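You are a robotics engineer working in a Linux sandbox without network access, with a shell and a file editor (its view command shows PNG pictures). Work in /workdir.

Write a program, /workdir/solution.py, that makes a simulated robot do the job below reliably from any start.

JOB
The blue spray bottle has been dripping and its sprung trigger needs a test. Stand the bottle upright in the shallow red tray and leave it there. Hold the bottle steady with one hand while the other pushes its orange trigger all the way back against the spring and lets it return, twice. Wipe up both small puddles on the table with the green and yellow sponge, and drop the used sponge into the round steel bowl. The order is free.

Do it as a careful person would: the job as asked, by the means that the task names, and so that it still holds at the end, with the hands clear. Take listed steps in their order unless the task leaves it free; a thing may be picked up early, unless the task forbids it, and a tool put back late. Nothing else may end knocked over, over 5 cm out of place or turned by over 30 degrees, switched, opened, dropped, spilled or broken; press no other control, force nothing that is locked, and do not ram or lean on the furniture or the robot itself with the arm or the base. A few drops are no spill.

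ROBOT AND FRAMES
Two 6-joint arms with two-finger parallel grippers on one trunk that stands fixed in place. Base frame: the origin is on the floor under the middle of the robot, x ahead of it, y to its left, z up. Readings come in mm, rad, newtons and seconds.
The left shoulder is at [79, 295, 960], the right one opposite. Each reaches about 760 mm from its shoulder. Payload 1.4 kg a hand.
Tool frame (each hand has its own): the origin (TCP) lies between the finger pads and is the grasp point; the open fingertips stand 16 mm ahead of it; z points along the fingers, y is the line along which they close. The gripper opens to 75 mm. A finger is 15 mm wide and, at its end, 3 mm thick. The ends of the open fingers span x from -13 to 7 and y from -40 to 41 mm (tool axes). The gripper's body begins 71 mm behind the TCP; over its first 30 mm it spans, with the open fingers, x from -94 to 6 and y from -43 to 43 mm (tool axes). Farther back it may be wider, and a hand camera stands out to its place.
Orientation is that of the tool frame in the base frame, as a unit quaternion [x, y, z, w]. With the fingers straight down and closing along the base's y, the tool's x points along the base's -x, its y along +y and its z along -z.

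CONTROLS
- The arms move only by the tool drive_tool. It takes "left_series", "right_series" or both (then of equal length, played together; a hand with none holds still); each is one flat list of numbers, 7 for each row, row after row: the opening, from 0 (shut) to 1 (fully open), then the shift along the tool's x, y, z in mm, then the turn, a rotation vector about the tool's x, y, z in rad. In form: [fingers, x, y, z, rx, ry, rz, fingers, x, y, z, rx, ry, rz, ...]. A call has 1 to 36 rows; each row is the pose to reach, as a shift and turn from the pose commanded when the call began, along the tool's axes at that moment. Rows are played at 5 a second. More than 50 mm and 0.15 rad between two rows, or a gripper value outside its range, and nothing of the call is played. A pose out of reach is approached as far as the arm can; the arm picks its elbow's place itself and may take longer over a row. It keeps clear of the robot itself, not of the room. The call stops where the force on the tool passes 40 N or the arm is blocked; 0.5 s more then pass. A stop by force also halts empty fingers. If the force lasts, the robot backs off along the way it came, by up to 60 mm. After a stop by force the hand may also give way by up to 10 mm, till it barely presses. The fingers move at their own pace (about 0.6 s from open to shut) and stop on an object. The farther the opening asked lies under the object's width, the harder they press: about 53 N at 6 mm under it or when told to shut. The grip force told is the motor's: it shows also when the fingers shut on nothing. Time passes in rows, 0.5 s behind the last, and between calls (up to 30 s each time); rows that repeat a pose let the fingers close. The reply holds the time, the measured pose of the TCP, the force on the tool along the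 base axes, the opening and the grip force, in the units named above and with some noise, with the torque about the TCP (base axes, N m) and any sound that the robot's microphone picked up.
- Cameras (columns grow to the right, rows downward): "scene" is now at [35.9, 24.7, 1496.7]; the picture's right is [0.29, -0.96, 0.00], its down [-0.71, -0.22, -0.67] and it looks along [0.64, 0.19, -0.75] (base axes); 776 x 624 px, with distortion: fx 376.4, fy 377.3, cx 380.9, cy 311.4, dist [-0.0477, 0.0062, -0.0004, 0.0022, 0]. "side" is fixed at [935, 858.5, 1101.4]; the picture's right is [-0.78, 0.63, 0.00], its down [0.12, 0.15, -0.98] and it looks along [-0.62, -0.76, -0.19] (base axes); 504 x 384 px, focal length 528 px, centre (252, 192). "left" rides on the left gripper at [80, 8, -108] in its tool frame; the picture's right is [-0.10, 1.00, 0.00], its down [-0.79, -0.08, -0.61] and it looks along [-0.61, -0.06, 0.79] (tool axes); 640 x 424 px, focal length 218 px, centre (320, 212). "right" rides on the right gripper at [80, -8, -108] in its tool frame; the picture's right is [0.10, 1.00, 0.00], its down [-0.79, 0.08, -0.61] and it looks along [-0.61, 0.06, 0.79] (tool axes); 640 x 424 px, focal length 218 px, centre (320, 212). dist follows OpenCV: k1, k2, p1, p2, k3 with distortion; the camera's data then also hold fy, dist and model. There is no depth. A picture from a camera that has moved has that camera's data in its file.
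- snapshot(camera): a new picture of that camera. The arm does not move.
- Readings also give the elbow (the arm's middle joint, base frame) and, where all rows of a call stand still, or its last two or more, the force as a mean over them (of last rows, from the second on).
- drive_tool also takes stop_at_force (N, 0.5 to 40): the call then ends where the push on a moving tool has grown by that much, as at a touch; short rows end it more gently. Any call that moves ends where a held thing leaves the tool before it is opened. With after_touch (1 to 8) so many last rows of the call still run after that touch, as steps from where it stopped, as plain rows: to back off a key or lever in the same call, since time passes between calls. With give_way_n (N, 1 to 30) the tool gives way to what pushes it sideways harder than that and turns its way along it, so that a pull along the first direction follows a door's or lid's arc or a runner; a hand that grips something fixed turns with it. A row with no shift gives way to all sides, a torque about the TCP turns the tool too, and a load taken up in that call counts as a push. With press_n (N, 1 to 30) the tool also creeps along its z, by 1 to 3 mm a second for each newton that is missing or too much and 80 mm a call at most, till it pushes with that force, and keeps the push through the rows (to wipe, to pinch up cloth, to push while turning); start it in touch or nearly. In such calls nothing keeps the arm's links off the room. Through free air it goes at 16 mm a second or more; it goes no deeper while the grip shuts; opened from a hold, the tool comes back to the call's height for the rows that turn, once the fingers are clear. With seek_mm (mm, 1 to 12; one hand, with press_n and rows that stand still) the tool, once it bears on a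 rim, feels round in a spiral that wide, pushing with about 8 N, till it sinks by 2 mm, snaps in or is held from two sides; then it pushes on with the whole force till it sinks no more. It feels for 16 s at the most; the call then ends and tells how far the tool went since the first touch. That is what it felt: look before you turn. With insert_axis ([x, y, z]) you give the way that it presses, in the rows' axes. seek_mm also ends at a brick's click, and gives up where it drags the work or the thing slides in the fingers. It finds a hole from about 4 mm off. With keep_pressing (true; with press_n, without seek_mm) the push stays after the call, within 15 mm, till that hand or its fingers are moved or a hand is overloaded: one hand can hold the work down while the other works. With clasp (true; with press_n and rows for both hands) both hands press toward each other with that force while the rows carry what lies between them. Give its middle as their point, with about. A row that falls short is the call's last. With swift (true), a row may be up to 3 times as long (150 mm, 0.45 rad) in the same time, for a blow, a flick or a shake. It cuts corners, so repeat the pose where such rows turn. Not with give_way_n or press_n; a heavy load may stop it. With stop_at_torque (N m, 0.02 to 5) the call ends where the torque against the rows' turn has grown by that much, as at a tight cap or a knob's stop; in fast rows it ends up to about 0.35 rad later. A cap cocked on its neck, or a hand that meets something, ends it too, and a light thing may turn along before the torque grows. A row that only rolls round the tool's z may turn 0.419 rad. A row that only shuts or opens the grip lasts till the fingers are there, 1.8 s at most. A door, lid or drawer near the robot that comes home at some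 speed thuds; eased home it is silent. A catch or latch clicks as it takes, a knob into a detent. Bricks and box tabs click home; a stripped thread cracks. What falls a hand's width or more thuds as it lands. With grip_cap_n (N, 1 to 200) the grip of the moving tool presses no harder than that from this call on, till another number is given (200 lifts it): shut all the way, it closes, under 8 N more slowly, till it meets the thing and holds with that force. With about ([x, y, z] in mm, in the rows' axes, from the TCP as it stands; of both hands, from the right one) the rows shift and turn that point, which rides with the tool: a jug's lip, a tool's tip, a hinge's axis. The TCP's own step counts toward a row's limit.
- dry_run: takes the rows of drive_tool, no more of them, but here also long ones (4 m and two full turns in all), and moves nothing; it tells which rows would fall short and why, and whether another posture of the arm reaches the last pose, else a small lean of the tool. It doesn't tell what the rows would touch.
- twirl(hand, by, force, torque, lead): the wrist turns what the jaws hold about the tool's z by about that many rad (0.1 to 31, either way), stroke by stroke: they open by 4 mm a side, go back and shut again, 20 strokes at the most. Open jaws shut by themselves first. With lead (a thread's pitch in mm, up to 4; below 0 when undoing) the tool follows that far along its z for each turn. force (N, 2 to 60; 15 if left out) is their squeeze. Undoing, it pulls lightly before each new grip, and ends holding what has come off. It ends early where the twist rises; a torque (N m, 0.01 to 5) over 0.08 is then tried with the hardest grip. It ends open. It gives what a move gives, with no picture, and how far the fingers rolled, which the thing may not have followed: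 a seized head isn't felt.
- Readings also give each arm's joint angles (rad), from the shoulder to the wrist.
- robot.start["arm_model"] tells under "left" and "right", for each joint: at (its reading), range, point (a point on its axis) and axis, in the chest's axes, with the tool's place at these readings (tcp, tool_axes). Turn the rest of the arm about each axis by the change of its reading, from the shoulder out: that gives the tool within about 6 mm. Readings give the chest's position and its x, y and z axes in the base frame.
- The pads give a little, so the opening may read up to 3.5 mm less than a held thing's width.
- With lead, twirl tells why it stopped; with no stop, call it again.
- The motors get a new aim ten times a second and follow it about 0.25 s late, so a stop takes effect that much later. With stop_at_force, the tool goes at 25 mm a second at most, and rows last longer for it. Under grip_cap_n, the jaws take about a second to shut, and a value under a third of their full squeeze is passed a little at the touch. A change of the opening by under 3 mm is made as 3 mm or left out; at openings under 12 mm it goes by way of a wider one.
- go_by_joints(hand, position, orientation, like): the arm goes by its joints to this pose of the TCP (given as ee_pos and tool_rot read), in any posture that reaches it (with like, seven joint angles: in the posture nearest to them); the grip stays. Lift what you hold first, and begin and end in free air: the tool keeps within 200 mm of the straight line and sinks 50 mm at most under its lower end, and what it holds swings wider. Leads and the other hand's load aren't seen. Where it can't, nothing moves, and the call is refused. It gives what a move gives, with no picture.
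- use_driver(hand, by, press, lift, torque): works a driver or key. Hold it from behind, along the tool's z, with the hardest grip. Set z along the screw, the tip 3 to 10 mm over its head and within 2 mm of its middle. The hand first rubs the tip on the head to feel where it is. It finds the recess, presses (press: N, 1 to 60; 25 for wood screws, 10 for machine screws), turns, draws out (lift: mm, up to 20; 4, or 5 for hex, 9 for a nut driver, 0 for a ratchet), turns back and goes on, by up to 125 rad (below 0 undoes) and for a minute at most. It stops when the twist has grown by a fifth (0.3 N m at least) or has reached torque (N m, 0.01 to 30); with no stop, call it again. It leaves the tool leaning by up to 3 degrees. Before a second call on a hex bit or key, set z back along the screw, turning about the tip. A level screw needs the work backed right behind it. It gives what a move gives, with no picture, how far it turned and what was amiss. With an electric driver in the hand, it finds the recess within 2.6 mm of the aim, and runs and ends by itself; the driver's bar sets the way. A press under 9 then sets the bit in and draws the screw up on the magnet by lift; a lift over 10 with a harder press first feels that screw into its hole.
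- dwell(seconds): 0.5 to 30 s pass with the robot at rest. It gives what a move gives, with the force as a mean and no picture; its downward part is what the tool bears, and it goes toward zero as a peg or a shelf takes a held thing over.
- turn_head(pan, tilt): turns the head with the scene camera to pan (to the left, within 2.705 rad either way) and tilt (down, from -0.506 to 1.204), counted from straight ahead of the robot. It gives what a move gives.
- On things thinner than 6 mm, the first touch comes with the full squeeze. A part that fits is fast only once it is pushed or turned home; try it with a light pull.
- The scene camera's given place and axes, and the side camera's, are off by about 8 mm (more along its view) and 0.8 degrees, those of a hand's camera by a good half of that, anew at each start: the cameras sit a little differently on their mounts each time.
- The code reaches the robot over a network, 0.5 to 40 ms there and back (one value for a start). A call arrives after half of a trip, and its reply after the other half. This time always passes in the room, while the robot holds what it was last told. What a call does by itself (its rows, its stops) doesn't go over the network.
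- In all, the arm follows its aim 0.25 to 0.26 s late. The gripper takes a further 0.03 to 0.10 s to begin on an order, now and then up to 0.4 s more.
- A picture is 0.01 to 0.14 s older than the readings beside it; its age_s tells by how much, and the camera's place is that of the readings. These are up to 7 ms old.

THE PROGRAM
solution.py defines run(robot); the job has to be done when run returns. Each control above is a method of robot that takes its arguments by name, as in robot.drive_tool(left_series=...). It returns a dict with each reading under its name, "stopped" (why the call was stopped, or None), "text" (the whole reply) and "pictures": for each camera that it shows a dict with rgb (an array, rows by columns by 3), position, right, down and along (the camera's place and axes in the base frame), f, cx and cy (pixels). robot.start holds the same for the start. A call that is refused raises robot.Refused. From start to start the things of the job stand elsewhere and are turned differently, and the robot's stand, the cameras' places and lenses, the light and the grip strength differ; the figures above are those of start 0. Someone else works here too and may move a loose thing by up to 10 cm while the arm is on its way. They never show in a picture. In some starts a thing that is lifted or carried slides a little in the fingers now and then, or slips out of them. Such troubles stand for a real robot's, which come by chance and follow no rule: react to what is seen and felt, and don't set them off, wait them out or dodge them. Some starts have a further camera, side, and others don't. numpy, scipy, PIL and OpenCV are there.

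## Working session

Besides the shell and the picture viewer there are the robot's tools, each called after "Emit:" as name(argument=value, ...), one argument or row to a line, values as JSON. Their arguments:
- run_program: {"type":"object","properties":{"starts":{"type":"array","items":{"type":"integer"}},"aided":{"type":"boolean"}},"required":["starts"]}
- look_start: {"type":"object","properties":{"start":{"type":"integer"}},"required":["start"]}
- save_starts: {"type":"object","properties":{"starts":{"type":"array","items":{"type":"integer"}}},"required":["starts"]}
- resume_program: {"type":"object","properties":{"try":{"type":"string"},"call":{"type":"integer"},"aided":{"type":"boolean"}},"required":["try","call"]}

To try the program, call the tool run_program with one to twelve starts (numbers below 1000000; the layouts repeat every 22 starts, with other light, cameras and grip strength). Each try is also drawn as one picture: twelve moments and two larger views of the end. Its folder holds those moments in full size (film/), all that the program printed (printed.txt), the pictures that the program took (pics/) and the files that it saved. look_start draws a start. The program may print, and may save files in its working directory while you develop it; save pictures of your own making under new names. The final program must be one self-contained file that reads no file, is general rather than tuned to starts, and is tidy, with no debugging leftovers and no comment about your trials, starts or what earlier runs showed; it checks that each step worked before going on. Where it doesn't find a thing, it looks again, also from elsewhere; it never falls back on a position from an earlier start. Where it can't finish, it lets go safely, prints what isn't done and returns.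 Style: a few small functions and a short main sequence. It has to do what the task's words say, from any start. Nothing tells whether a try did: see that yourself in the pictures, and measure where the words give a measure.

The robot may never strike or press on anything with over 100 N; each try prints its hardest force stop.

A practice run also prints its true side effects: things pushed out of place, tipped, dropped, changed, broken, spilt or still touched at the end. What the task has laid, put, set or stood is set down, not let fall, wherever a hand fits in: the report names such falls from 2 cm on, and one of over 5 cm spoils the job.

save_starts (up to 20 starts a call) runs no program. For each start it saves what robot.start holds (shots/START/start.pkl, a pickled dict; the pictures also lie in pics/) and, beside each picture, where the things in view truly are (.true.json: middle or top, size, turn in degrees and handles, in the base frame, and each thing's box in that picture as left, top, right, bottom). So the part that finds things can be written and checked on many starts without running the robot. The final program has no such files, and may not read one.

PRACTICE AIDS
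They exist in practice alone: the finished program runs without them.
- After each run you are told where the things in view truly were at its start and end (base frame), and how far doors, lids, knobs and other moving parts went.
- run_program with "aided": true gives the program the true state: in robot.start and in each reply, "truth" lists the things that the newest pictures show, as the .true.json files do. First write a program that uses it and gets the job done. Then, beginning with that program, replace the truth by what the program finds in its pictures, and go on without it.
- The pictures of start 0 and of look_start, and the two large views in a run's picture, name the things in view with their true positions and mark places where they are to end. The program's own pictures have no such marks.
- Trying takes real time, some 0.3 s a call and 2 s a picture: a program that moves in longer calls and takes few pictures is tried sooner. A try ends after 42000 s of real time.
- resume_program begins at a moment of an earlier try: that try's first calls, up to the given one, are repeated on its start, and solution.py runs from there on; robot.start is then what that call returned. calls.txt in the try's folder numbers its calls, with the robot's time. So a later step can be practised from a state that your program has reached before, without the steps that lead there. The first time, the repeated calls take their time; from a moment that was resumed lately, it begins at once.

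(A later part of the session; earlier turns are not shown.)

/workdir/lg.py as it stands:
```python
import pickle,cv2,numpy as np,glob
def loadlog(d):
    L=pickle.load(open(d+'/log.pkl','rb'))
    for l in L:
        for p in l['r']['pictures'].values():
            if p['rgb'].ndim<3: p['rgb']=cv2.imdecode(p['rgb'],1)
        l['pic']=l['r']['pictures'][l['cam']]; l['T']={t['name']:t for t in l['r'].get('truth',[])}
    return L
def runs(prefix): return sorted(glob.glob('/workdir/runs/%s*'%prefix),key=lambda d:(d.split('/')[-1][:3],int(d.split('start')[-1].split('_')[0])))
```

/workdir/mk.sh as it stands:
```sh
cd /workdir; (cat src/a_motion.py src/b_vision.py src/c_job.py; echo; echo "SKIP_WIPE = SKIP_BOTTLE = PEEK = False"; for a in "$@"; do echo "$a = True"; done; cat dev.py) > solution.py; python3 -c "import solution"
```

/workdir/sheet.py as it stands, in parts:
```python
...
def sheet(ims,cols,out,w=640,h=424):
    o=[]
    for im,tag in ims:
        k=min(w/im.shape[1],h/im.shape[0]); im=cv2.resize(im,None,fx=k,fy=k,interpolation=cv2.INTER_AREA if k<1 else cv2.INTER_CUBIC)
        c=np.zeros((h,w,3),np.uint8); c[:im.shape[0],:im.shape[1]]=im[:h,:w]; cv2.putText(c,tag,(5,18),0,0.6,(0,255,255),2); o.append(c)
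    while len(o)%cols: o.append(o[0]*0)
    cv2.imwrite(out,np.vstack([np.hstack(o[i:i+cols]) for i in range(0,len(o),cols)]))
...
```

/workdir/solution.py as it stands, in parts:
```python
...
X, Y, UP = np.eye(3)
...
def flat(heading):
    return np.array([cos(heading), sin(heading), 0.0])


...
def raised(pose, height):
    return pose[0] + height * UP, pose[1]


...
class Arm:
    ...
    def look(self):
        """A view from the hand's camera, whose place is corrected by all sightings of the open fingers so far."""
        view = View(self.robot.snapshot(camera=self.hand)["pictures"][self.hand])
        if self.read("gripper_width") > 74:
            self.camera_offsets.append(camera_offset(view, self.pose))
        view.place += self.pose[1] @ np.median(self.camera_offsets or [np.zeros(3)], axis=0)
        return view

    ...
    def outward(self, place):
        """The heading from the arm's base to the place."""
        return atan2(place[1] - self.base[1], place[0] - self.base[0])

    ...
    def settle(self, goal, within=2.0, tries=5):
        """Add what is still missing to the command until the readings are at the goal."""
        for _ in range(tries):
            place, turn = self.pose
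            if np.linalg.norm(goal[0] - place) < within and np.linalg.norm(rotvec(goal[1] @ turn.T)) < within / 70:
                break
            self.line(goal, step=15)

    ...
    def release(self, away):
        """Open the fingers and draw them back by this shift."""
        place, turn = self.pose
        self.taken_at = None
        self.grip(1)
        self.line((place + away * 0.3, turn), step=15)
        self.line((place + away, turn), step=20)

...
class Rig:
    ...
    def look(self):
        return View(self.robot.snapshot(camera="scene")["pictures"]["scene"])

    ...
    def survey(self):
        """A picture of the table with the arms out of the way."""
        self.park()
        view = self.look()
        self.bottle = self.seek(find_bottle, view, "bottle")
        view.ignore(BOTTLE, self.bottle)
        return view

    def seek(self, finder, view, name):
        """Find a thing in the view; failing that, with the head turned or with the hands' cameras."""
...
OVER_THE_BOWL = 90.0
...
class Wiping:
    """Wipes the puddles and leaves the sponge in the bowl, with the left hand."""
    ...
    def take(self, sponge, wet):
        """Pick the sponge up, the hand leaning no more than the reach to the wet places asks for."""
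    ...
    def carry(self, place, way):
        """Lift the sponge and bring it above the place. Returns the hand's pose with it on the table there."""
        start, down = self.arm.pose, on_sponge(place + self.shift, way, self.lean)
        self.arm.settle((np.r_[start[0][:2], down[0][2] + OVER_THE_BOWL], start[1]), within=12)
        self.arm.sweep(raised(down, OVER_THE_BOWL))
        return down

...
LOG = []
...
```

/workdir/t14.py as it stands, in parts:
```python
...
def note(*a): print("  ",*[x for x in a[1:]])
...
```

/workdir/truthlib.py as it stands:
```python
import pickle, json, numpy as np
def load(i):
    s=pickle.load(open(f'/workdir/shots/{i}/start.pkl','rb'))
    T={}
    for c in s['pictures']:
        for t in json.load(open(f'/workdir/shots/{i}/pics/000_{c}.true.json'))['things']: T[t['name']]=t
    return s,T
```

```bash
cd /workdir && cat src/c_job.py
```

```text
# ---------------------------------------------------------------- the robot as a whole

HEAD_POSES = [(0.0, 1.0), (0.35, 0.9), (-0.35, 0.9)]
BOTTLE_BALLS = np.array([[0, 0, -130, 45], [0, 0, -70, 45], [15, 0, -10, 38], [10, 0, 25, 55]], float)


class Rig:
    """Both arms and the head."""

    def __init__(self, robot):
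        self.robot, readings = robot, dict(robot.start)
        self.arms = [Arm(robot, readings, hand) for hand in ("left", "right")]
        self.bottle = self.last_aim = None

    def other(self, arm):
        return self.arms[arm is self.arms[0]]

    def look(self):
        return View(self.robot.snapshot(camera="scene")["pictures"]["scene"])

    def obstacles(self, arm):
        """Balls that cover the other arm and the bottle."""
        centres, radii = self.other(arm).balls(self.other(arm).joints(self.other(arm).pose))
        if self.bottle is None:
            return centres, radii
        return np.vstack([centres, BOTTLE_BALLS[:, :3] @ self.bottle[1].T + self.bottle[0]]), np.r_[radii, BOTTLE_BALLS[:, 3]]

    def park(self):
        for arm in self.arms:
            if np.linalg.norm(arm.pose[0] - arm.home[0]) > 40:
                arm.travel(arm.home, self.obstacles(arm))

    def prepare(self):
        self.robot.turn_head(pan=HEAD_POSES[0][0], tilt=HEAD_POSES[0][1])
        self.bottle = find_bottle(self.look())
        for arm in self.arms:
            arm.lift(arm.home[0][2] - 10)
        self.park()
        for arm in self.arms:
            arm.look()

    def survey(self):
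        """A picture of the table with the arms out of the way."""
        self.park()
        view = self.look()
        self.bottle = self.seek(find_bottle, view, "bottle")
        view.ignore(BOTTLE, self.bottle)
        return view

    def seek(self, finder, view, name):
        """Find a thing in the view; failing that, with the head turned or with the hands' cameras."""
        found = finder(view)
        for pan, tilt in HEAD_POSES[::-1] if found is None else []:
            self.robot.turn_head(pan=pan, tilt=tilt)
            found = finder(self.look()) if found is None else found
        for arm in self.arms:
            found = finder(arm.look()) if found is None else found
        if found is None:
            raise Trouble(f"the {name} was not found")
        return found

    def reach(self, arm, shape, pose, goal, away, stops):
        """Bring the hand to its goal on a thing, coming from `away`.

        The hand's camera finds the thing anew at each stop. Returns its pose as the arm sees it.
        """
        self.last_aim = arm, goal
        waypoints = [chained(inverse(pose), (goal[0] + share * away, goal[1])) for share in stops]
        arm.travel((goal[0] + away, goal[1]), self.obstacles(arm))
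        doubt = np.array([18, 18, 8, 0.05, 0.05, 0.08])
        for waypoint in waypoints:
            seen, quality = arm.look().fit(shape, pose, doubt)
            note("reach", arm.hand, seen[0] - pose[0], np.degrees(rotvec(seen[1] @ pose[1].T)), round(quality, 2))
            if quality < 0.25 or np.linalg.norm(seen[0] - pose[0]) > 45:
                raise Trouble("the thing is no longer where it was seen")
            pose, doubt = seen, np.array([6, 6, 5, 0.025, 0.025, 0.04])
            (arm.settle if waypoint is waypoints[0] else arm.creep)(chained(pose, waypoint))
        note("reached", chained(pose, waypoints[-1])[0] - arm.pose[0])
        if np.linalg.norm(chained(pose, waypoints[-1])[0] - arm.pose[0]) > 7:
            raise Trouble("the hand did not get to its place")
        return pose


def misgivings(arm, pose):
    """How often this hand has run into trouble on its way to much the same pose."""
    return sum(np.linalg.norm(place - pose[0]) < 30 and np.trace(turn.T @ pose[1]) > 2.95 for place, turn in arm.setbacks)


# ---------------------------------------------------------------- wiping

STROKES = np.array([(-8, -42, 0), (-8, 46, 0), (8, 46, 0), (8, -46, 0), (0, 0, 0)], float)
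OVER_THE_BOWL = 90.0


def on_sponge(place, way, lean):
    """The hand's pose on a sponge that lies at the place, with its length along `way`."""
    return standing(place, way, 25)[0], tool(way, lean)


def awkwardness(arm, poses, obstacles):
    """A cost for being near the limits of reach or near obstacles, in these poses and lifted above them."""
    poses = poses + [raised(pose, OVER_THE_BOWL) for pose in poses]
    slack, room = arm.slack(*poses), min(gap(arm.balls(arm.joints(pose)), obstacles) for pose in poses)
    return 40 * ramp(slack, 0.3, 0) - 500 * min(slack, 0) + max(0, 30 - room)


def sponge_in_bowl(view, bowl):
    return any(np.linalg.norm((place - bowl)[:2]) < 58 for colour in ("green", "yellow") for place in view.patches(colour, 36, 35, 140))


class Wiping:
    """Wipes the puddles and leaves the sponge in the bowl, with the left hand."""

    name = "wiping the puddles and putting the sponge in the bowl"

    def __init__(self, rig):
        self.rig, self.arm = rig, rig.arms[0]
        self.puddles = self.bowl = self.lean = self.shift = None

    def obstacles(self):
        centres, radii = self.rig.obstacles(self.arm)
        return np.vstack([centres, self.bowl]), np.r_[radii, 95]

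    def take(self, sponge, wet):
        """Pick the sponge up, the hand leaning no more than the reach to the wet places asks for."""
        def cost(hold):
            ways = [arm.outward(place) for place in wet]
            beyond = [on_sponge(place + 25 * flat(way), way, hold[1]) for place, way in zip(wet, ways)]
            pose = on_sponge(sponge[0], *hold)
            return (awkwardness(arm, [pose], self.obstacles()) + awkwardness(arm, beyond + [pose], self.rig.obstacles(arm))
                    + 20 * hold[1] + 10 * misgivings(arm, pose))

        arm = self.arm
        way, self.lean = min(itertools.product(heading(sponge) + np.array([0, pi]), (0.35, 0.45, 0.55, 0.65, 0.75)), key=cost)
        goal = on_sponge(sponge[0], way, self.lean)
        note("take", round(np.degrees(way)), self.lean, round(cost((way, self.lean)), 1))
        felt = self.rig.reach(arm, SPONGE, sponge, goal, -90 * goal[1][:, 2] + 60 * (self.lean - 0.35) * UP, (0.45, 0))
        if not 8 < arm.grip(0, grip_cap_n=15) < 62:
            raise Trouble("the sponge was missed")
        arm.taken_at, self.shift = (arm.pose, OVER_THE_BOWL), (felt[0] - sponge[0]) * (X + Y)

    def carry(self, place, way):
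        """Lift the sponge and bring it above the place. Returns the hand's pose with it on the table there."""
        start, down = self.arm.pose, on_sponge(place + self.shift, way, self.lean)
        self.arm.settle((np.r_[start[0][:2], down[0][2] + OVER_THE_BOWL], start[1]), within=12)
        self.arm.sweep(raised(down, OVER_THE_BOWL))
        return down

    def strokes(self, puddle, free):
        """The heading of the sponge and its path over the puddle: on free table and within easy reach."""
        def path(way, short):
            return puddle - short * flat(self.arm.outward(puddle)) + STROKES @ rot(UP * way).T

        def cost(choice):
            way, points = choice[0], path(*choice)
            along, across = np.abs((GRID - points[-1, :2]) @ rot(UP * way)[:2, :2]).transpose(2, 0, 1)
            touched = (ramp(np.maximum(along - 53, across - 72), 30, 0) * ~free).sum() / 100
            poses = [on_sponge(point + self.shift, way, self.lean) for point in points]
            return touched + awkwardness(self.arm, poses, self.obstacles()) + choice[1]

        ways = self.arm.outward(puddle) + np.radians([0, 15, -15, 30, -30, 45, -45, 60, -60, 75, -75, 90, -90])
        way, short = min(itertools.product(ways, (0, 10, 20)), key=cost)
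        note("strokes", round(np.degrees(way)), short, round(cost((way, short)), 1))
        return way, path(way, short)

    def wipe(self, way, path):
        """Press the sponge down at the path's start and rub it along."""
        down = self.carry(path[0], way)
        self.arm.settle(raised(down, 15), within=5)
        self.arm.line(raised(down, -5), step=8)
        start, turn = self.arm.pose
        points = np.vstack([np.linspace(a, b, int(np.linalg.norm(b - a) / 12) + 2)[1:] for a, b in zip(path, path[1:])])
        self.arm.play([(start, turn)] * 6 + [(start + point - path[0], turn) for point in points],
                      press_n=4, insert_axis=(turn.T @ -UP).tolist())

    def into_bowl(self):
        """Lower the held sponge into the bowl, wherever that stands when the hand is above it."""
        for _ in range(3):
            down = self.carry(self.bowl, self.arm.outward(self.bowl))
            seen = find_bowl(self.rig.look(), near=self.bowl)
            note("bowl", self.bowl, seen, DBG['bowl'])
            if seen is None or np.linalg.norm(seen - self.bowl) < 28:
                break
            self.bowl = seen
        self.arm.settle(raised(down, 75), within=4)
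        self.arm.settle(raised(down, 14), within=5, tries=3)

    def advance(self):
        """Do what is missing. Returns True if the picture shows that nothing was."""
        rig, view = self.rig, self.rig.survey()
        self.bowl = rig.seek(find_bowl, view, "bowl")
        if self.puddles is None:
            wet = self.puddles = rig.seek(find_puddles, view, "pair of puddles")
        else:
            wet = still_wet(view, self.puddles)
        note("wet", wet, "bowl", self.bowl)
        if not wet and sponge_in_bowl(view, self.bowl):
            return True
        sponge = rig.seek(find_sponge, view, "sponge")
        free = np.logical_or(*table_map(view)) | (np.linalg.norm(GRID - sponge[0][:2], axis=2) < 85)
        self.take(sponge, wet)
        for _ in range(3):
            for puddle in wet:
                self.wipe(*self.strokes(puddle, free))
            self.into_bowl()
            wet = still_wet(rig.look(), self.puddles)
            note("left", wet)
            if not wet:
                break
        self.arm.release(90 * UP)
        return False


# ---------------------------------------------------------------- planning the bottle's way

HEAD_HOLDS = [(37 * UP, tool(way, lean)) for way in (0, pi) for lean in np.radians([0, 15, 30, 45, 60])]
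PINCHES = [(np.array([14.5, -4 * side, -18.0]), tool(side * pi / 2, pi / 2)) for side in (1, -1)]
CARRY_HEIGHT, TRAY_FLOOR, SAG = 46.0, 4.0, 4.0


def way_in(arm, stand, hold):
    """From where the hand best comes to a hold on the head (in the bottle's frame), and its slack there."""
    ways = -75 * hold[1][:, 2], 8 * UP - 95 * np.cross(hold[1][:, 1], UP)
    rated = [(arm.slack(chained(stand, (hold[0] + away, hold[1]))), away) for away in ways]
    return max(rated, key=lambda pair: min(pair[0], 0.2))


def way_to_pinch(pinch):
    """From where the hand comes to the trigger: from the side, and high enough for its camera to pass low things."""
    return 30 * UP - 90 * pinch[1][:, 2]


def strain(slack):
    """A cost for being near the joints' limits."""
    return np.inf if slack < 0.04 else 0.7 * ramp(slack, 0.3, 0.04) ** 2


def holding_cost(arm, stand, hold):
    pose = chained(stand, hold)
    slack = arm.slack(pose, raised(pose, CARRY_HEIGHT))
    return strain(min(slack, way_in(arm, stand, hold)[0] + 0.03)) + misgivings(arm, pose) if slack > 0 else np.inf


def best_pinch(rig, holder, stand, hold):
    """The cost of working the trigger while the bottle is held so, and the other hand's pinch for it."""
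    arm, rated = rig.other(holder), []
    centres, radii = holder.balls(holder.joints(chained(stand, hold)))
    for pinch in PINCHES:
        poses = [chained(stand, (pinch[0] + away, pinch[1])) for away in (0, way_to_pinch(pinch))]
        cost = strain(arm.slack(*poses) - 0.1) + misgivings(arm, poses[0])
        for pose in poses if cost < np.inf else []:
            balls = arm.balls(arm.joints(pose))
            cost += strain(gap((balls[0][4:], balls[1][4:]), (centres[4:], radii[4:])) / 150)
        rated.append((cost, pinch))
    return min(rated, key=lambda pair: pair[0])


def hiding_cost(arm, stand, hold, eye):
    """A cost for the arm coming between the head camera and the bottle's foot."""
    sight = np.linspace(stand[0] - COLLAR * UP, eye, 30)
    return 0.6 * ramp(gap(arm.balls(arm.joints(raised(chained(stand, hold), CARRY_HEIGHT))), (sight, 0)), 40, -10)


def free_spots(view, bottle):
    """Places on the bare table, within reach of the tray, where the bottle may stand for a while."""
    bare = cv2.morphologyEx(np.uint8(table_map(view)[0]), cv2.MORPH_CLOSE, np.ones((3, 3)))
    room = cv2.distanceTransform(np.pad(bare, 1), cv2.DIST_L2, 5)[1:-1, 1:-1] * CELL
    _, areas = cv2.connectedComponents(np.uint8(room > 8))
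    good = (areas == np.bincount(areas[MIDDLE & (room > 8)]).argmax()) & (room > 68) & (np.abs(GRID[..., 1] + 100) < 280)
    spots = [bottle[0][:2]]
    for spot in GRID[good][np.argsort(-room[good])]:
        if np.linalg.norm(np.subtract(spots, spot), axis=1).min() > 50:
            spots.append(spot)
    return spots


def next_carry(rig, view, tray, tested):
    """The first carry of the cheapest way to get the trigger tested and the bottle into the tray.

    Returns the arm, the bottle's pose as it will be gripped, the hold, and its pose after the carry.
    """
    askew = np.radians([0, 10, -10, 20, -20])
    starts = [standing(rig.bottle[0], heading(rig.bottle) + turn, COLLAR + height_of(rig.bottle, tray)) for turn in askew]
    ends = [standing(tray[0], heading(tray) + turn + way, COLLAR + TRAY_FLOOR) for way in (0, pi) for turn in askew[:3]]
    stands = starts + ends + [standing(spot, yaw, COLLAR) for spot in free_spots(view, rig.bottle)
                              for yaw in np.arange(18) * pi / 9]
    grips = list(itertools.product(rig.arms, HEAD_HOLDS))
    pick = np.array([[holding_cost(arm, stand, hold) for stand in stands] for arm, hold in grips])
    test, put = np.full(pick.shape, 0.0 if tested else np.inf), pick.copy()
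    final = np.full(len(stands), np.inf)
    final[5:11] = np.tile(2 * np.abs(askew[:3]), 2)
    put[:, :5] = np.inf
    for g, s in zip(*np.nonzero(np.isfinite(pick))):
        arm, hold = grips[g]
        if not tested:
            test[g, s] = best_pinch(rig, arm, stands[s], hold)[0]
        if 5 <= s < 11:
            put[g, s] += hiding_cost(arm, stands[s], hold, view.place)
    after_test, before_test = final, np.full(len(stands), np.inf)
    for _ in range(4):
        tested_first = put + after_test
        tested_later = put + np.minimum(test + after_test, before_test)
        rest = np.minimum(test + tested_first.min(axis=1)[:, None], tested_later.min(axis=1)[:, None])
        after_test = np.minimum(final, 1 + (pick + tested_first.min(axis=1)[:, None]).min(axis=0))
        before_test = 1 + (pick + rest).min(axis=0)
    total = (pick + rest)[:, :5] + 2 * np.abs(askew)
    g, s = np.unravel_index(total.argmin(), total.shape)
    if total[g, s] == np.inf:
        raise Trouble("the bottle or the tray is out of reach")
    at_once = not tested and test[g, s] + tested_first[g].min() <= tested_later[g].min()
    end = (tested_first if tested or at_once else tested_later)[g].argmin()
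    when = "first" if at_once else "then" if not tested and test[g, end] + after_test[end] <= before_test[end] else None
    note("plan", grips[g][0].hand, "hold", g % 10, "twist", s, "to", stands[end][0], round(np.degrees(heading(stands[end]))), "tray" if end < 11 else "spot", when, round(total[g, s], 2), len(stands))
    return *grips[g], starts[s], stands[end], end < 11, when


# ---------------------------------------------------------------- handling the bottle

def height_of(bottle, tray):
    """How high the floor is on which the bottle stands."""
    return TRAY_FLOOR * in_tray(bottle, tray)


def in_tray(bottle, tray):
    """Whether the bottle's whole foot lies within the tray's walls."""
    place, turn = chained(inverse(tray), bottle)
    foot = ovals((-COLLAR, 40.5, 26)) @ turn.T + place
    return bool((np.abs(foot[:, :2]) < (66, 46)).all())


def in_hand(arm, expected):
    """The held bottle's pose in the hand, by the hand's camera."""
    seen, quality = arm.look().fit(BOTTLE, chained(arm.pose, expected), np.array([5, 5, 7, 0.04, 0.04, 0.04]), rounds=20)
    if quality < 0.25 or arm.read("gripper_width") < 15:
        raise Trouble("the bottle is no longer in the hand")
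    return chained(inverse(arm.pose), seen)


def carry_bottle(arm, hold, start, end):
    """Carry the gripped bottle to above `end`, higher by as much as it slides. Returns its pose in the hand by then."""
    held = chained(inverse(arm.pose), start)
    way = [arm.pose] + arm.level_way(arm.pose, chained(end, inverse(held)))
    first = seen = in_hand(arm, inverse(hold))
    note("held", chained(hold, first)[0], np.degrees(rotvec(chained(hold, first)[1])))
    arm.lift(arm.pose[0][2] + CARRY_HEIGHT)
    for waypoint in way:
        seen = in_hand(arm, seen)
        slide = chained(inverse(first), seen)
        note("carry", slide[0], np.degrees(rotvec(slide[1])), round(arm.pose[0][2] - waypoint[0][2]))
        arm.settle(raised(waypoint, CARRY_HEIGHT - slide[0][2]), within=8, tries=2)
    return chained(held, chained(inverse(first), in_hand(arm, seen)))


def bottle_and_tray(rig, bottle, tray):
    """The poses of the held bottle and of the tray by the head camera, starting from the expected ones."""
    view = rig.look()
    seen, quality = view.fit(BOTTLE, bottle, np.array([15, 15, 2, 0.07, 0.07, 0.08]))
    if quality < 0.15:
        raise Trouble("the bottle is not in the hand as it was taken")
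    view.ignore(BOTTLE, seen)
    now = find_tray(view, tray) or tray
    note("aim", round(quality, 2), seen[0], now[0] - tray[0], np.degrees(rotvec(seen[1])))
    return seen, standing(now[0], heading(tray) + wrap(heading(now) - heading(tray), pi))


def stand_in_tray(rig, arm, held, tray, inside):
    """Steer the held bottle over its pose `inside` the tray and set it down. Returns where that is by then."""
    down = False
    for turns_left in range(9, -1, -1):
        sag = 0 if down else SAG
        seen, tray = bottle_and_tray(rig, raised(chained(arm.pose, held), -sag), tray)
        if down and in_tray(seen, tray):
            return chained(tray, inside)
        held = chained(inverse(arm.pose), raised(seen, sag))
        goal = chained(chained(tray, inside), inverse(held))
        miss = np.linalg.norm((seen[0] - COLLAR * seen[1][:, 2] - tray[0])[:2])
        note("  foot", round(miss, 1), goal[0] - arm.pose[0], np.degrees(rotvec(goal[1] @ arm.pose[1].T)))
        if down:
            arm.lift(goal[0][2] + CARRY_HEIGHT)
        down = not down and (miss < 5 and seen[1][2, 2] > cos(0.07) or miss < 10 and turns_left < 5)
        if down:
            arm.set_down(goal)
        elif arm.slack(goal, raised(goal, CARRY_HEIGHT)) > -0.05:
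            arm.settle(raised(goal, CARRY_HEIGHT - TRAY_FLOOR), within=3, tries=3)
    raise Trouble("the bottle did not get into the tray")


def squeeze_trigger(rig, arm, bottle, pinch):
    """One stroke: a finger pushes the trigger back while the other lies behind the neck. True if it clicked home."""
    away = bottle[1] @ way_to_pinch(pinch)
    rig.reach(arm, BOTTLE, bottle, chained(bottle, pinch), away, (0.5, 0.28, 0))
    for force in (40, 200):
        width = arm.grip(0, grip_cap_n=force)
        clicked = "click" in arm.readings["text"]
        note("pinch", width, arm.read("gripper_force"), clicked)
        if clicked:
            break
    arm.release(away)
    return clicked


class Bottling:
    """Tests the trigger and stands the bottle in the tray."""

    name = "testing the trigger and standing the bottle in the tray"

    def __init__(self, rig):
        self.rig, self.strokes, self.tray = rig, 0, None

    def test(self, holder, bottle, hold):
        """Work the trigger with the free hand until it has clicked home twice."""
        arm, (cost, pinch) = self.rig.other(holder), best_pinch(self.rig, holder, bottle, hold)
        if cost == np.inf:
            raise Trouble("the trigger is out of reach")
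        for _ in range(4):
            self.strokes += squeeze_trigger(self.rig, arm, bottle, pinch)
            if self.strokes == 2:
                return arm.travel(arm.home, self.rig.obstacles(arm))
        raise Trouble("the trigger did not go all the way back")

    def advance(self):
        """Make the next carry. Returns True if the picture shows that none is needed."""
        rig, view = self.rig, self.rig.survey()
        tray = self.tray = rig.seek(lambda view: find_tray(view, self.tray), view, "tray")
        note("bottle", rig.bottle[0], round(np.degrees(heading(rig.bottle))), "tray", tray[0], round(np.degrees(heading(tray))))
        if self.strokes == 2 and in_tray(rig.bottle, tray):
            return True
        arm, hold, start, end, to_tray, when = next_carry(rig, view, tray, self.strokes == 2)
        away = start[1] @ way_in(arm, start, hold)[1]
        rig.reach(arm, BOTTLE, raised(rig.bottle, height_of(rig.bottle, tray)), chained(start, hold), away, (0.5, 0))
        if not 19 < arm.grip(0, grip_cap_n=200) < 28:
            raise Trouble("the bottle's head was missed")
        arm.taken_at = arm.pose, CARRY_HEIGHT
        if when == "first":
            self.test(arm, start, hold)
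        held = carry_bottle(arm, hold, start, end)
        if to_tray:
            end = stand_in_tray(rig, arm, held, tray, chained(inverse(tray), end))
        else:
            arm.set_down(chained(end, inverse(held)))
        arm.taken_at, rig.bottle = (arm.pose, CARRY_HEIGHT), end
        if when == "then":
            self.test(arm, end, hold)
        arm.release(end[1] @ way_in(arm, end, hold)[1])
        return False


# ---------------------------------------------------------------- the job

def let_go(arm):
    """Put what the hand holds back where it was taken, and draw the hand back."""
    if arm.taken_at and arm.read("gripper_width") > 8:
        (pose, height), arm.taken_at = arm.taken_at, None
        if np.linalg.norm((arm.pose[0] - pose[0])[:2]) > 25:
            arm.lift(pose[0][2] + height)
            arm.sweep(raised(pose, height))
        arm.set_down(pose)
    if np.linalg.norm(arm.pose[0] - arm.home[0]) > 40:
        ways = -70 * arm.pose[1][:, 2], -90 * np.cross(arm.pose[1][:, 1], UP)
        arm.release(max(ways, key=lambda away: min(0.1, arm.slack((arm.pose[0] + away, arm.pose[1])))))


def attempt(rig, step, *arguments):
    """The step's result, or None if it ran into trouble."""
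    try:
        return step(*arguments)
    except (Trouble, rig.robot.Refused) as trouble:
        print("trouble:", trouble)
        if rig.last_aim:
            (arm, goal), rig.last_aim = rig.last_aim, None
            arm.setbacks.append(goal)


def finish(rig, chore):
    """Keep at a chore until it is seen to be done, starting over after any trouble."""
    for _ in range(8):
        done = attempt(rig, chore.advance)
        if done:
            return True
        for arm in sorted(rig.arms, key=lambda arm: arm.taken_at is not None) if done is None else []:
            attempt(rig, let_go, arm)
    return False


def run(robot):
    rig = Rig(robot)
    attempt(rig, rig.prepare)
    left = [chore for chore in (Wiping(rig), Bottling(rig)) if not finish(rig, chore)]
    for chore in left:
        if not finish(rig, chore):
            print("not done:", chore.name)
    attempt(rig, rig.park)
```

```bash
cd /workdir && cat dev.py pp.sh pr.sh crop.py sheet.py; ls; ls runs; ls runs/022* | head -40
```

```text
# ---- development wrapper
import pickle, time
np.set_printoptions(precision=1, suppress=True, linewidth=200)
LOG = []
SPY = []
LAST = {}
class Spy:
    def __init__(s, robot): s.robot = robot; s.start = robot.start; s.Refused = robot.Refused; s.tag = ''; s.n = 0; s.st = dict(robot.start); SPY.append(s)
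    def __getattr__(s, k):
        def f(**kw):
            r = getattr(s.robot, k)(**kw); s.n += 1; s.st.update(r)
            if r.get('stopped'): print('  STOP', s.n, r['stopped'])
            for t in r.get('truth', []):
                if t['name'] in ('spray bottle', 'sponge', 'rinse bowl', 'red scrap tray') or 'bowl' in t['name']:
                    c = np.array(t['centre']); o = LAST.get(t['name']); LAST[t['name']] = c
                    near = min(np.linalg.norm(c - s.st[h + '_ee_pos']) for h in ('left', 'right'))
                    held = any(s.st[h + '_gripper_force'] > 5 and s.st[h + '_gripper_width'] > 5 and np.linalg.norm(c - s.st[h + '_ee_pos']) < 130 for h in ('left', 'right'))
                    if o is not None and np.linalg.norm(c - o) > 8 and not held: print('  MOVED c%d t%.0f' % (s.n, s.st['time_s']), t['name'], o, c, 'tilt', t.get('tilt'), 'yaw', t.get('yaw'), 'hand at', round(near))
            if 'heard' in r.get('text', '') or 'thud' in r.get('text', ''): print('  SOUND', s.n, [l for l in r['text'].splitlines() if 'heard' in l or 'thud' in l])
            if k == 'snapshot':
                r2 = {a: b for a, b in r.items() if a != 'text'}
                LOG.append(dict(tag=s.tag + ' c%d' % s.n, cam=kw['camera'], r=r2, st={a: b for a, b in s.st.items() if a.startswith(('left', 'right'))}))
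            return r
        return f
def tr(st, n):
    return next((t for t in st.get('truth', []) if n in t['name']), None)
def note(*a):
    s = SPY[0]; s.tag = str(a[0]); b = tr(s.st, 'spray bottle'); g = tr(s.st, 'trigger'); t = tr(s.st, 'red scrap')
    print('c%d p%d t%.0f' % (s.n, len(LOG), s.st['time_s']), *a, *(['| B', b['centre'], b['yaw'], 'tilt', b['tilt'], 'z', b['foot_top_z'][0]] if b and a[0] not in ('wet', 'bowl', 'left', 'take', 'strokes') else []), *(['tg', g['now']] if g and a[0] == 'pinch' else []), *(['T', t['centre'][:2]] if t and a[0] in ('aim', 'down') else []))
def peek(*cams):
    for c in cams if PEEK else []: SPY[0].snapshot(camera=c)
if SKIP_WIPE: Wiping.advance = lambda s: True
if SKIP_BOTTLE: Bottling.advance = lambda s: True
_run = run
def run(robot):
    spy = Spy(robot); t0 = time.time()
    try: _run(spy)
    except Exception:
        import traceback; traceback.print_exc(); print(traceback.format_exc())
    for l in LOG:
        for p in l['r']['pictures'].values(): p['rgb'] = cv2.imencode('.png', p['rgb'])[1]
    pickle.dump(LOG, open('log.pkl', 'wb'))
    print('calls', spy.n, 'real', round(time.time() - t0))
    print('\n' * 3000)
#!/bin/bash
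# short log: pp.sh PREFIX pattern maxlines
for d in $(ls -d /workdir/runs/$1* | sort -V); do echo "== $(basename $d)"; grep -v '^$' $d/printed.txt | grep -E "${2:-plan|STOP|trouble|MOVED|thud|Error|not done|False}" | sed 's/\.0\([],]\)/\1/g; s/  */ /g; s/| B.*tg/tg/; s/| B.*//; s/\. / /g; s/\.\]/]/g' | uniq | head -${3:-10} | cut -c1-130; done
#!/bin/bash
# print logs: pr.sh PREFIX [egrep pattern]
for d in $(ls -d /workdir/runs/$1* | sort -V); do echo "== $(basename $d)"; grep -v '^$' $d/printed.txt | grep -E "${2:-.}" | sed 's/\.0\([],]\)/\1/g; s/  */ /g' | cut -c1-${3:-200}; done
import sys,cv2,numpy as np
from lg import loadlog
from sheet import sheet
# usage: crop.py x0 y0 x1 y1 cols run:idx ...
x0,y0,x1,y1,cols=map(int,sys.argv[1:6]); ims=[]; cache={}
for a in sys.argv[6:]:
    r,ii=a.split(':'); L=cache.setdefault(r,None) or loadlog('runs/'+r); cache[r]=L
    for i in ii.split(','):
        l=L[int(i)]; im=l['pic']['rgb'][y0:y1,x0:x1,::-1]
        im=np.uint8(255*(im/255.)**0.6)
        ims.append((im,f"{r} {i} {l['cam']}"))
w=1600//cols
sheet(ims,cols,'v/b.png',w,int(w*(y1-y0)/(x1-x0)))
import pickle,cv2,numpy as np,sys
def sheet(ims,cols,out,w=640,h=424):
    o=[]
    for im,tag in ims:
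        k=min(w/im.shape[1],h/im.shape[0]); im=cv2.resize(im,None,fx=k,fy=k,interpolation=cv2.INTER_AREA if k<1 else cv2.INTER_CUBIC)
        c=np.zeros((h,w,3),np.uint8); c[:im.shape[0],:im.shape[1]]=im[:h,:w]; cv2.putText(c,tag,(5,18),0,0.6,(0,255,255),2); o.append(c)
    while len(o)%cols: o.append(o[0]*0)
    cv2.imwrite(out,np.vstack([np.hstack(o[i:i+cols]) for i in range(0,len(o),cols)]))
if __name__=='__main__':
    from lg import loadlog; L=loadlog(sys.argv[1])
    idx=[int(x) for x in sys.argv[2:]] or range(len(L))
    print([(i,l['cam'],l['tag']) for i,l in enumerate(L)])
    sheet([(L[i]['r']['pictures'][L[i]['cam']]['rgb'][:,:,::-1],f"{i} {L[i]['cam']} {L[i]['tag']}") for i in idx],3,'/workdir/v/b.png')
all_truth.txt
base.py
body.pkl
camerr.py
crop.py
data.py
dev.py
e1.py
e2.py
e3.py
e4.py
e5.py
e6.py
exp_pinch.py
exp_replay.py
feas.py
kin.py
lg.py
mdl.py
mk.sh
ov.py
parked.pkl
pics
pp.sh
pr.sh
prof.py
runs
scenes.pkl
sheet.py
shots
solution.py
src
src_v3
start0
t1.py
t10.py
t11.py
t12.py
t13.py
t14.py
t15.py
t16.py
t17.py
t18.py
t19.py
t19b.py
t2.py
t20.py
t21.py
t22.py
t23.py
t3.py
t30.py
t31.py
t32.py
t33.py
t34.py
t35.py
t36.py
t4.py
t5.py
t6.py
t7.py
t8.py
t9.py
truthlib.py
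v
003_start3
004_start2
005_start2
006_start1
006_start23
006_start24
006_start46
006_start68
006_start90
007_start90
008_start24
009_start0
009_start1
009_start10
009_start2
009_start3
009_start4
009_start5
009_start6
009_start7
009_start8
009_start9
010_start1
011_start0
012_start0
012_start1
012_start2
012_start3
013_start10
013_start11
013_start12
013_start13
013_start14
013_start15
013_start4
013_start5
013_start6
013_start7
013_start8
013_start9
016_start10
016_start11
016_start13
016_start15
016_start16
016_start17
016_start18
016_start19
016_start20
016_start21
016_start4
016_start5
017_start4
018_start0
019_start13
019_start17
019_start18
019_start19
019_start201
019_start205
019_start210
019_start227
019_start236
019_start251
019_start264
019_start4
020_start18
021_start251
022_start1003
022_start1008
022_start1009
022_start1012
022_start1013
022_start1014
022_start1017
022_start1018
022_start1020
022_start1023
022_start1026
022_start1032
023_start1013
023_start1023
023_start1026
024_start1013
024_start1023
024_start1026
runs/022_start1003:
calls.txt
film
film.png
log.pkl
pics
printed.txt
solution.py

runs/022_start1008:
calls.txt
film
film.png
log.pkl
pics
printed.txt
solution.py

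runs/022_start1009:
calls.txt
film
film.png
log.pkl
pics
printed.txt
solution.py

runs/022_start1012:
calls.txt
film
film.png
log.pkl
pics
printed.txt
solution.py

runs/022_start1013:
calls.txt
film
film.png
```

```bash
cd /workdir && ./pr.sh 022_start1013 | head -30; ./pr.sh 022_start1023 | head -24; ./pr.sh 022_start1026 | head -30; cat lg.py; cat mdl.py | head -40
```

```text
== 022_start1013
c7 p4 t6 wet [array([453.6, 53.3, 760. ]), array([554.1, 182.7, 760. ])] bowl [440. 346. 760.]
c7 p4 t6 take 274 0.35 45.6
c9 p5 t11 reach left [-3.3 -3. 3. ] [ 1.9 -0.7 -1.1] 0.91
c12 p6 t14 reach left [-0.1 -0.3 -2.8] [-0.5 0. 0.1] 0.83
c17 p6 t18 reached [ 0.5 -1. 1.2]
c18 p6 t22 strokes -92 0 4.7
c27 p6 t37 strokes 2 0 4.4
c44 p7 t62 bowl [440. 346. 760.] None (np.float64(0.3914235023955709), np.float64(0.32101690187931625))
c48 p8 t66 left []
c53 p9 t72 wet [] bowl [586. 362. 760.]
c53 p9 t72 take 1 0.35 7.0
c55 p10 t75 reach left [-7.2 -1.5 3.9] [ 0.6 1.4 -0.9] 0.6
c59 p11 t78 reach left [-0.3 0.5 -1. ] [ 0.2 -0.3 0.1] 0.55
c64 p11 t83 reached [ 0.4 -0.5 -0.3]
c70 p12 t92 bowl [586. 362. 760.] [582. 360. 760.] (np.float64(0.49479375081207017), np.float64(0.46463319688605625))
c73 p13 t95 left []
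c78 p14 t102 wet [] bowl [586. 362. 760.]
c79 p15 t102 bottle [ 443.7 -202. 930. ] 16 tray [477.2 -78.9 760. ] 156
c79 p15 t102 plan right hold 2 twist 0 to [477.2 -78.9 934. ] -24 tray first 0.26 209
c81 p16 t107 reach right [ 4.5 5.2 -1. ] [ 6.5 -0.1 -3.8] 0.57
c84 p17 t110 reach right [ 0.2 -3.3 0.2] [ 0.1 -0.1 -0.2] 0.55
c89 p17 t114 reached [ 0.8 -0.6 0.4]
c92 p18 t120 reach left [ 1. -9.9 3.6] [-2.1 -1.9 5.3] 0.61
c98 p19 t125 reach left [ 0.2 -3.6 5.6] [-0. 0.7 -0.8] 0.68
c103 p20 t129 reach left [-0.1 0. -0.9] [-0.5 0.5 -0.4] 0.72
c110 p20 t135 reached [-0.6 -0.5 4.2]
 SOUND 111 ['heard: click']
c111 p20 t138 pinch 50.2 31.8 True
c116 p21 t142 reach left [ 1.8 -8.3 3.4] [-2.7 -2. 3.3] 0.64
== 022_start1023
c7 p4 t6 wet [array([447.2, 48. , 760. ]), array([547.6, 179.2, 760. ])] bowl [456. 372. 760.]
c7 p4 t6 take 284 0.35 38.8
c9 p5 t12 reach left [3.3 0.9 2.1] [1.8 0.4 0.3] 0.89
c12 p6 t14 reach left [-0.5 0.6 -0.7] [-0.2 0. -0.2] 0.84
c18 p6 t19 reached [-1.3 -0.5 -1. ]
c19 p6 t24 strokes -93 0 6.1
c26 p6 t38 strokes 1 0 1.4
c44 p7 t66 bowl [456. 372. 760.] None (np.float64(0.44465765942775437), np.float64(0.40276478630332074))
c50 p8 t71 left []
c55 p9 t77 wet [] bowl [492. 382. 760.]
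c56 p10 t77 bottle [ 439.9 -355.9 930. ] 167 tray [387.9 -83.1 760. ] 85
c56 p10 t77 plan right hold 7 twist 3 to [387.9 -83.1 934. ] -95 tray first 0.79 263
c58 p11 t83 reach right [ 7.5 8. -9.8] [ 0.3 2.1 -1.5] 0.63
c61 p12 t86 reach right [-0.6 -0.1 0.6] [ 0. -0.1 -0.1] 0.65
c69 p12 t92 reached [-0.8 0.2 -0.2]
c72 p13 t100 reach left [ 1.4 -1.1 12.6] [-3. 0.9 -2.2] 0.68
c77 p14 t104 reach left [-1.4 1.9 -1.1] [-1.4 0.9 0.8] 0.71
c83 p15 t110 reach left [-0.1 2.6 -1.5] [-0.6 0.2 0.7] 0.74
c87 p15 t114 reached [-0.5 0.6 0.1]
 SOUND 88 ['heard: click']
c88 p15 t116 pinch 50.2 36.9 True
c93 p16 t121 reach left [-0.7 1.3 12.3] [-3.3 1. -0.6] 0.68
c99 p17 t126 reach left [1.4 0.5 0.2] [-1.3 0.7 0.9] 0.72
== 022_start1026
c7 p4 t6 wet [array([605.2, 171.5, 760. ]), array([505.2, 39.8, 760. ])] bowl [462. 436. 760.]
c7 p4 t6 take 65 0.55 11.0
c9 p5 t10 reach left [-5. 6.9 0. ] [-1.7 1.1 -1.6] 0.53
c12 p6 t13 reach left [ 0.4 -0. -0.2] [-0.2 -0. 0.1] 0.47
c17 p6 t17 reached [-0. 0.7 1. ]
c18 p6 t21 strokes -13 0 1.6
c28 p6 t39 strokes -60 0 5.2
c49 p7 t69 bowl [462. 436. 760.] [460. 432. 760.] (np.float64(0.47094716691030086), np.float64(0.41258030720696615))
c56 p8 t75 left []
c61 p9 t82 wet [] bowl [464. 438. 760.]
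c62 p10 t82 bottle [ 482.3 -288.8 930. ] -178 tray [571. -96.2 760. ] 98
trouble: the bottle or the tray is out of reach
c63 p11 t82 bottle [ 482.2 -288.9 930. ] -179 tray [571. -96.2 760. ] 98
trouble: the bottle or the tray is out of reach
c64 p12 t82 bottle [ 482.2 -288.7 930. ] -178 tray [571. -96.2 760. ] 98
trouble: the bottle or the tray is out of reach
c65 p13 t82 bottle [ 482.2 -288.7 930. ] -178 tray [571. -96.2 760. ] 98
trouble: the bottle or the tray is out of reach
c66 p14 t82 bottle [ 482.1 -288.7 930. ] -178 tray [571. -96.2 760. ] 98
trouble: the bottle or the tray is out of reach
c67 p15 t82 bottle [ 482.2 -288.6 930. ] -178 tray [571. -96.2 760. ] 98
trouble: the bottle or the tray is out of reach
c68 p16 t82 bottle [ 482.2 -288.6 930. ] -178 tray [571. -96.2 760. ] 98
trouble: the bottle or the tray is out of reach
c69 p17 t82 bottle [ 482.2 -288.7 930. ] -178 tray [571. -96.2 760. ] 98
trouble: the bottle or the tray is out of reach
c70 p18 t82 bottle [ 482. -288.7 930. ] -178 tray [571. -96.2 760. ] 98
trouble: the bottle or the tray is out of reach
c71 p19 t82 bottle [ 482.2 -288.5 930. ] -178 tray [571. -96.2 760. ] 98
import pickle,cv2,numpy as np,glob
def loadlog(d):
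    L=pickle.load(open(d+'/log.pkl','rb'))
    for l in L:
        for p in l['r']['pictures'].values():
            if p['rgb'].ndim<3: p['rgb']=cv2.imdecode(p['rgb'],1)
        l['pic']=l['r']['pictures'][l['cam']]; l['T']={t['name']:t for t in l['r'].get('truth',[])}
    return L
def runs(prefix): return sorted(glob.glob('/workdir/runs/%s*'%prefix),key=lambda d:(d.split('/')[-1][:3],int(d.split('start')[-1].split('_')[0])))
exec(open('/workdir/src/a_motion.py').read()+open('/workdir/src/b_vision.py').read())
from lg import *; from sheet import sheet
np.set_printoptions(precision=1, suppress=True, linewidth=200)
def draw(view,shape,pose,k=3,pad=25,col=(0,255,255)):
    px=view.pixels(shape.points@pose[1].T+pose[0]); H,W=view.rgb.shape[:2]
    lo=np.maximum(px.min(0)-pad,0).astype(int); hi=np.minimum(px.max(0)+pad,(W,H)).astype(int)
    if (hi-lo<5).any(): lo=np.array([0,0]); hi=np.array([W,H])
    im=np.uint8(view.rgb[lo[1]:hi[1],lo[0]:hi[0],::-1]*255); im=cv2.resize(im,None,fx=k,fy=k,interpolation=cv2.INTER_CUBIC)
    lab=np.zeros(im.shape[:2],np.uint8); c=np.int32((px-lo+.5)*k)
    for i in np.argsort(-np.linalg.norm(shape.middles@pose[1].T+pose[0]-view.place,axis=1)):
        cv2.fillConvexPoly(lab,cv2.convexHull(c[shape.spans[i]]),shape.colours[i])
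    e=(lab!=np.roll(lab,1,0))|(lab!=np.roll(lab,1,1)); im[e]=col
    return im
def tpose(b,z=175):
    yaw=np.radians(b['yaw']+180); return np.r_[b['centre'][:2],b['foot_top_z'][0]+z]-9.5*flat(yaw),rot(UP*yaw)
```

```bash
cd /workdir && python3 - <<'E'
from lg import *
from sheet import sheet
import numpy as np
ims=[]
for r,ii in (('022_start1013',(0,7,8,9)),('022_start1023',(0,7,8,9))):
    L=loadlog('runs/'+r)
    for i in ii:
        im=L[i]['pic']['rgb'][150:480,0:420,::-1]; ims.append((np.uint8(255*(im/255.)**0.7),f"{r[-4:]} {i} {L[i]['tag']}"))
sheet(ims,4,'v/b.png',420,330)
E
grep -n "" runs/022_start1013/calls.txt | sed -n 25,50p | cut -c1-220
```

```text
25:25 30.1 s drive_tool
26:26 31.2 s drive_tool
27:27 37.1 s drive_tool
28:28 39.2 s drive_tool
29:29 40.3 s drive_tool
30:30 41.6 s drive_tool
31:31 42.9 s drive_tool
32:32 44.0 s drive_tool
33:33 45.1 s drive_tool
34:34 46.2 s drive_tool
35:35 48.0 s drive_tool
36:36 49.1 s drive_tool
37:37 55.0 s drive_tool
38:38 56.9 s drive_tool
39:39 58.0 s drive_tool
40:40 59.2 s drive_tool
41:41 60.3 s drive_tool
42:42 61.4 s drive_tool
43:43 62.5 s drive_tool
44:44 62.5 s snapshot
45:45 63.6 s drive_tool
46:46 64.4 s drive_tool
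47:47 65.9 s drive_tool
48:48 65.9 s snapshot
49:49 67.5 s drive_tool
50:50 68.4 s drive_tool
```

View /workdir/v/b.png

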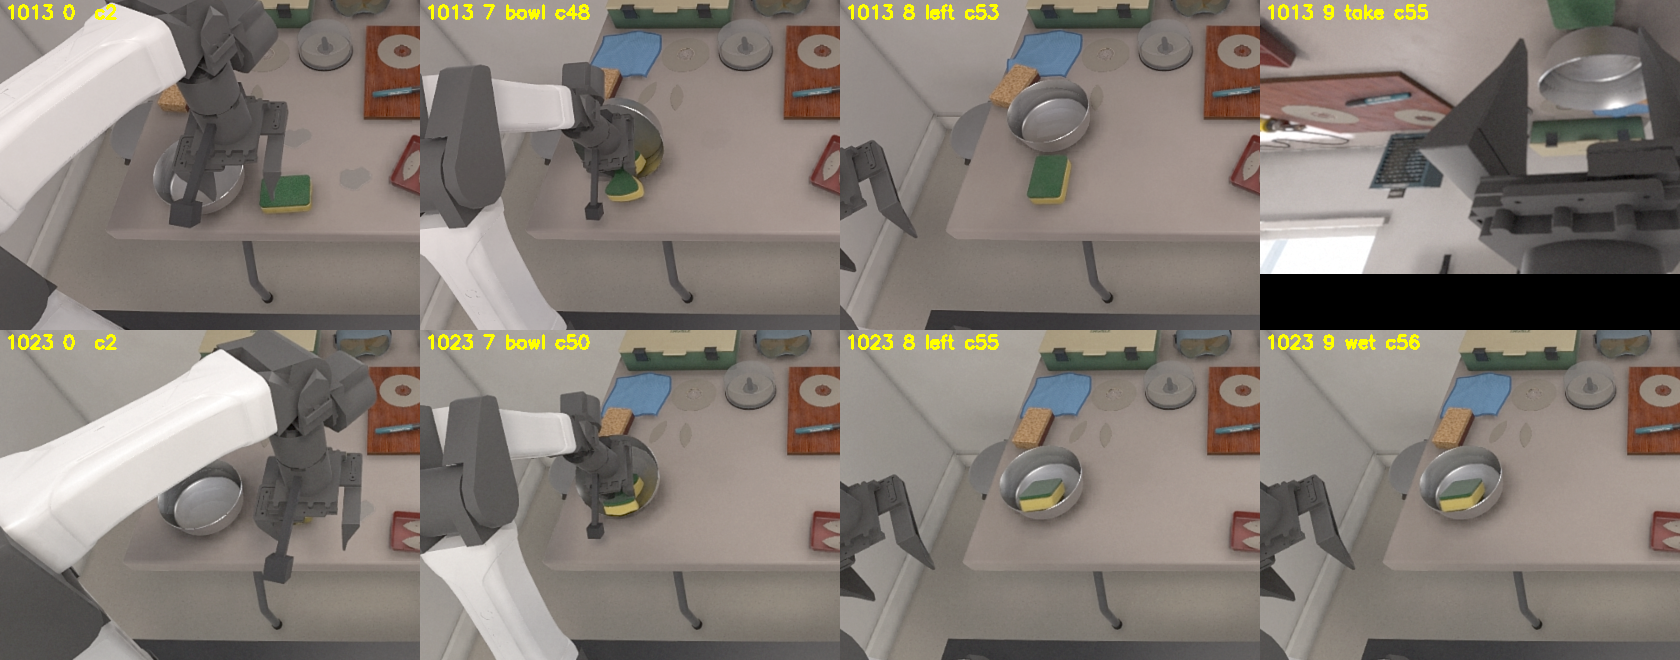

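```bash
cd /workdir && cat > exp_bowl.py <<'E'

def _adv(self):
    rig, view = self.rig, self.rig.survey()
    self.bowl = rig.seek(find_bowl, view, "bowl")
    wet = self.puddles = rig.seek(find_puddles, view, "pair of puddles")
    sponge = rig.seek(find_sponge, view, "sponge")
    self.take(sponge, wet)
    rng = np.random.default_rng(int(self.bowl[0] + self.bowl[1]))
    a0 = rng.uniform(0, 6.3)
    for k, r in enumerate((0, 95, 40, 95, 60, 95, 30, 95)):
        place = self.bowl + r * flat(a0 + k * 0.8)
        down = self.carry(place, self.arm.outward(place))
        self.arm.settle(raised(down, OVER_THE_BOWL), within=4, tries=2)
        note("offs", place, self.lean)
        v = self.arm.look(); LOG[-1]['place'] = v.place; LOG[-1]['aim'] = place; LOG[-1]['shift'] = self.shift; LOG[-1]['bowl'] = self.bowl
        rig.look()
    down = self.carry(self.bowl, self.arm.outward(self.bowl))
    self.arm.settle(raised(down, 75), within=4)
    self.arm.settle(raised(down, 14), within=5, tries=3)
    self.arm.release(90 * UP)
    rig.survey()
    return True
Wiping.advance = _adv
E
bash mk.sh SKIP_BOTTLE && cat exp_bowl.py >> solution.py && python3 -c "import solution"; cat t14.py
```

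```text
from mdl import *
exec(open('src/c_job.py').read())
from truthlib import load
import time
def note(*a): print("  ",*[x for x in a[1:]])
class Rb: start=load(0)[0]
rig=Rig(Rb)
for i in range(22):
    s,T=load(i); b=tpose(T['spray bottle'],170); t=T['red scrap tray']; tray=standing(t['centre'],np.radians(t['yaw']))
    v=View(loadlog(runs('009')[i])[0]['pic']) if i<11 else v
    if i==11: free_spots=lambda v,b:[b[0][:2],np.array([430,100.]),np.array([480,120.]),np.array([400,170.])]
    rig.bottle=b; tested=False; t0=time.time(); print(i,b[0],round(np.degrees(heading(b))),tray[0],t['yaw'])
    for k in range(4):
        arm,hold,start,end,to_tray,when=next_carry(rig,v,tray,tested); tested|=when is not None; rig.bottle=end
        if tested and to_tray: break
print(time.time()-t0)
```

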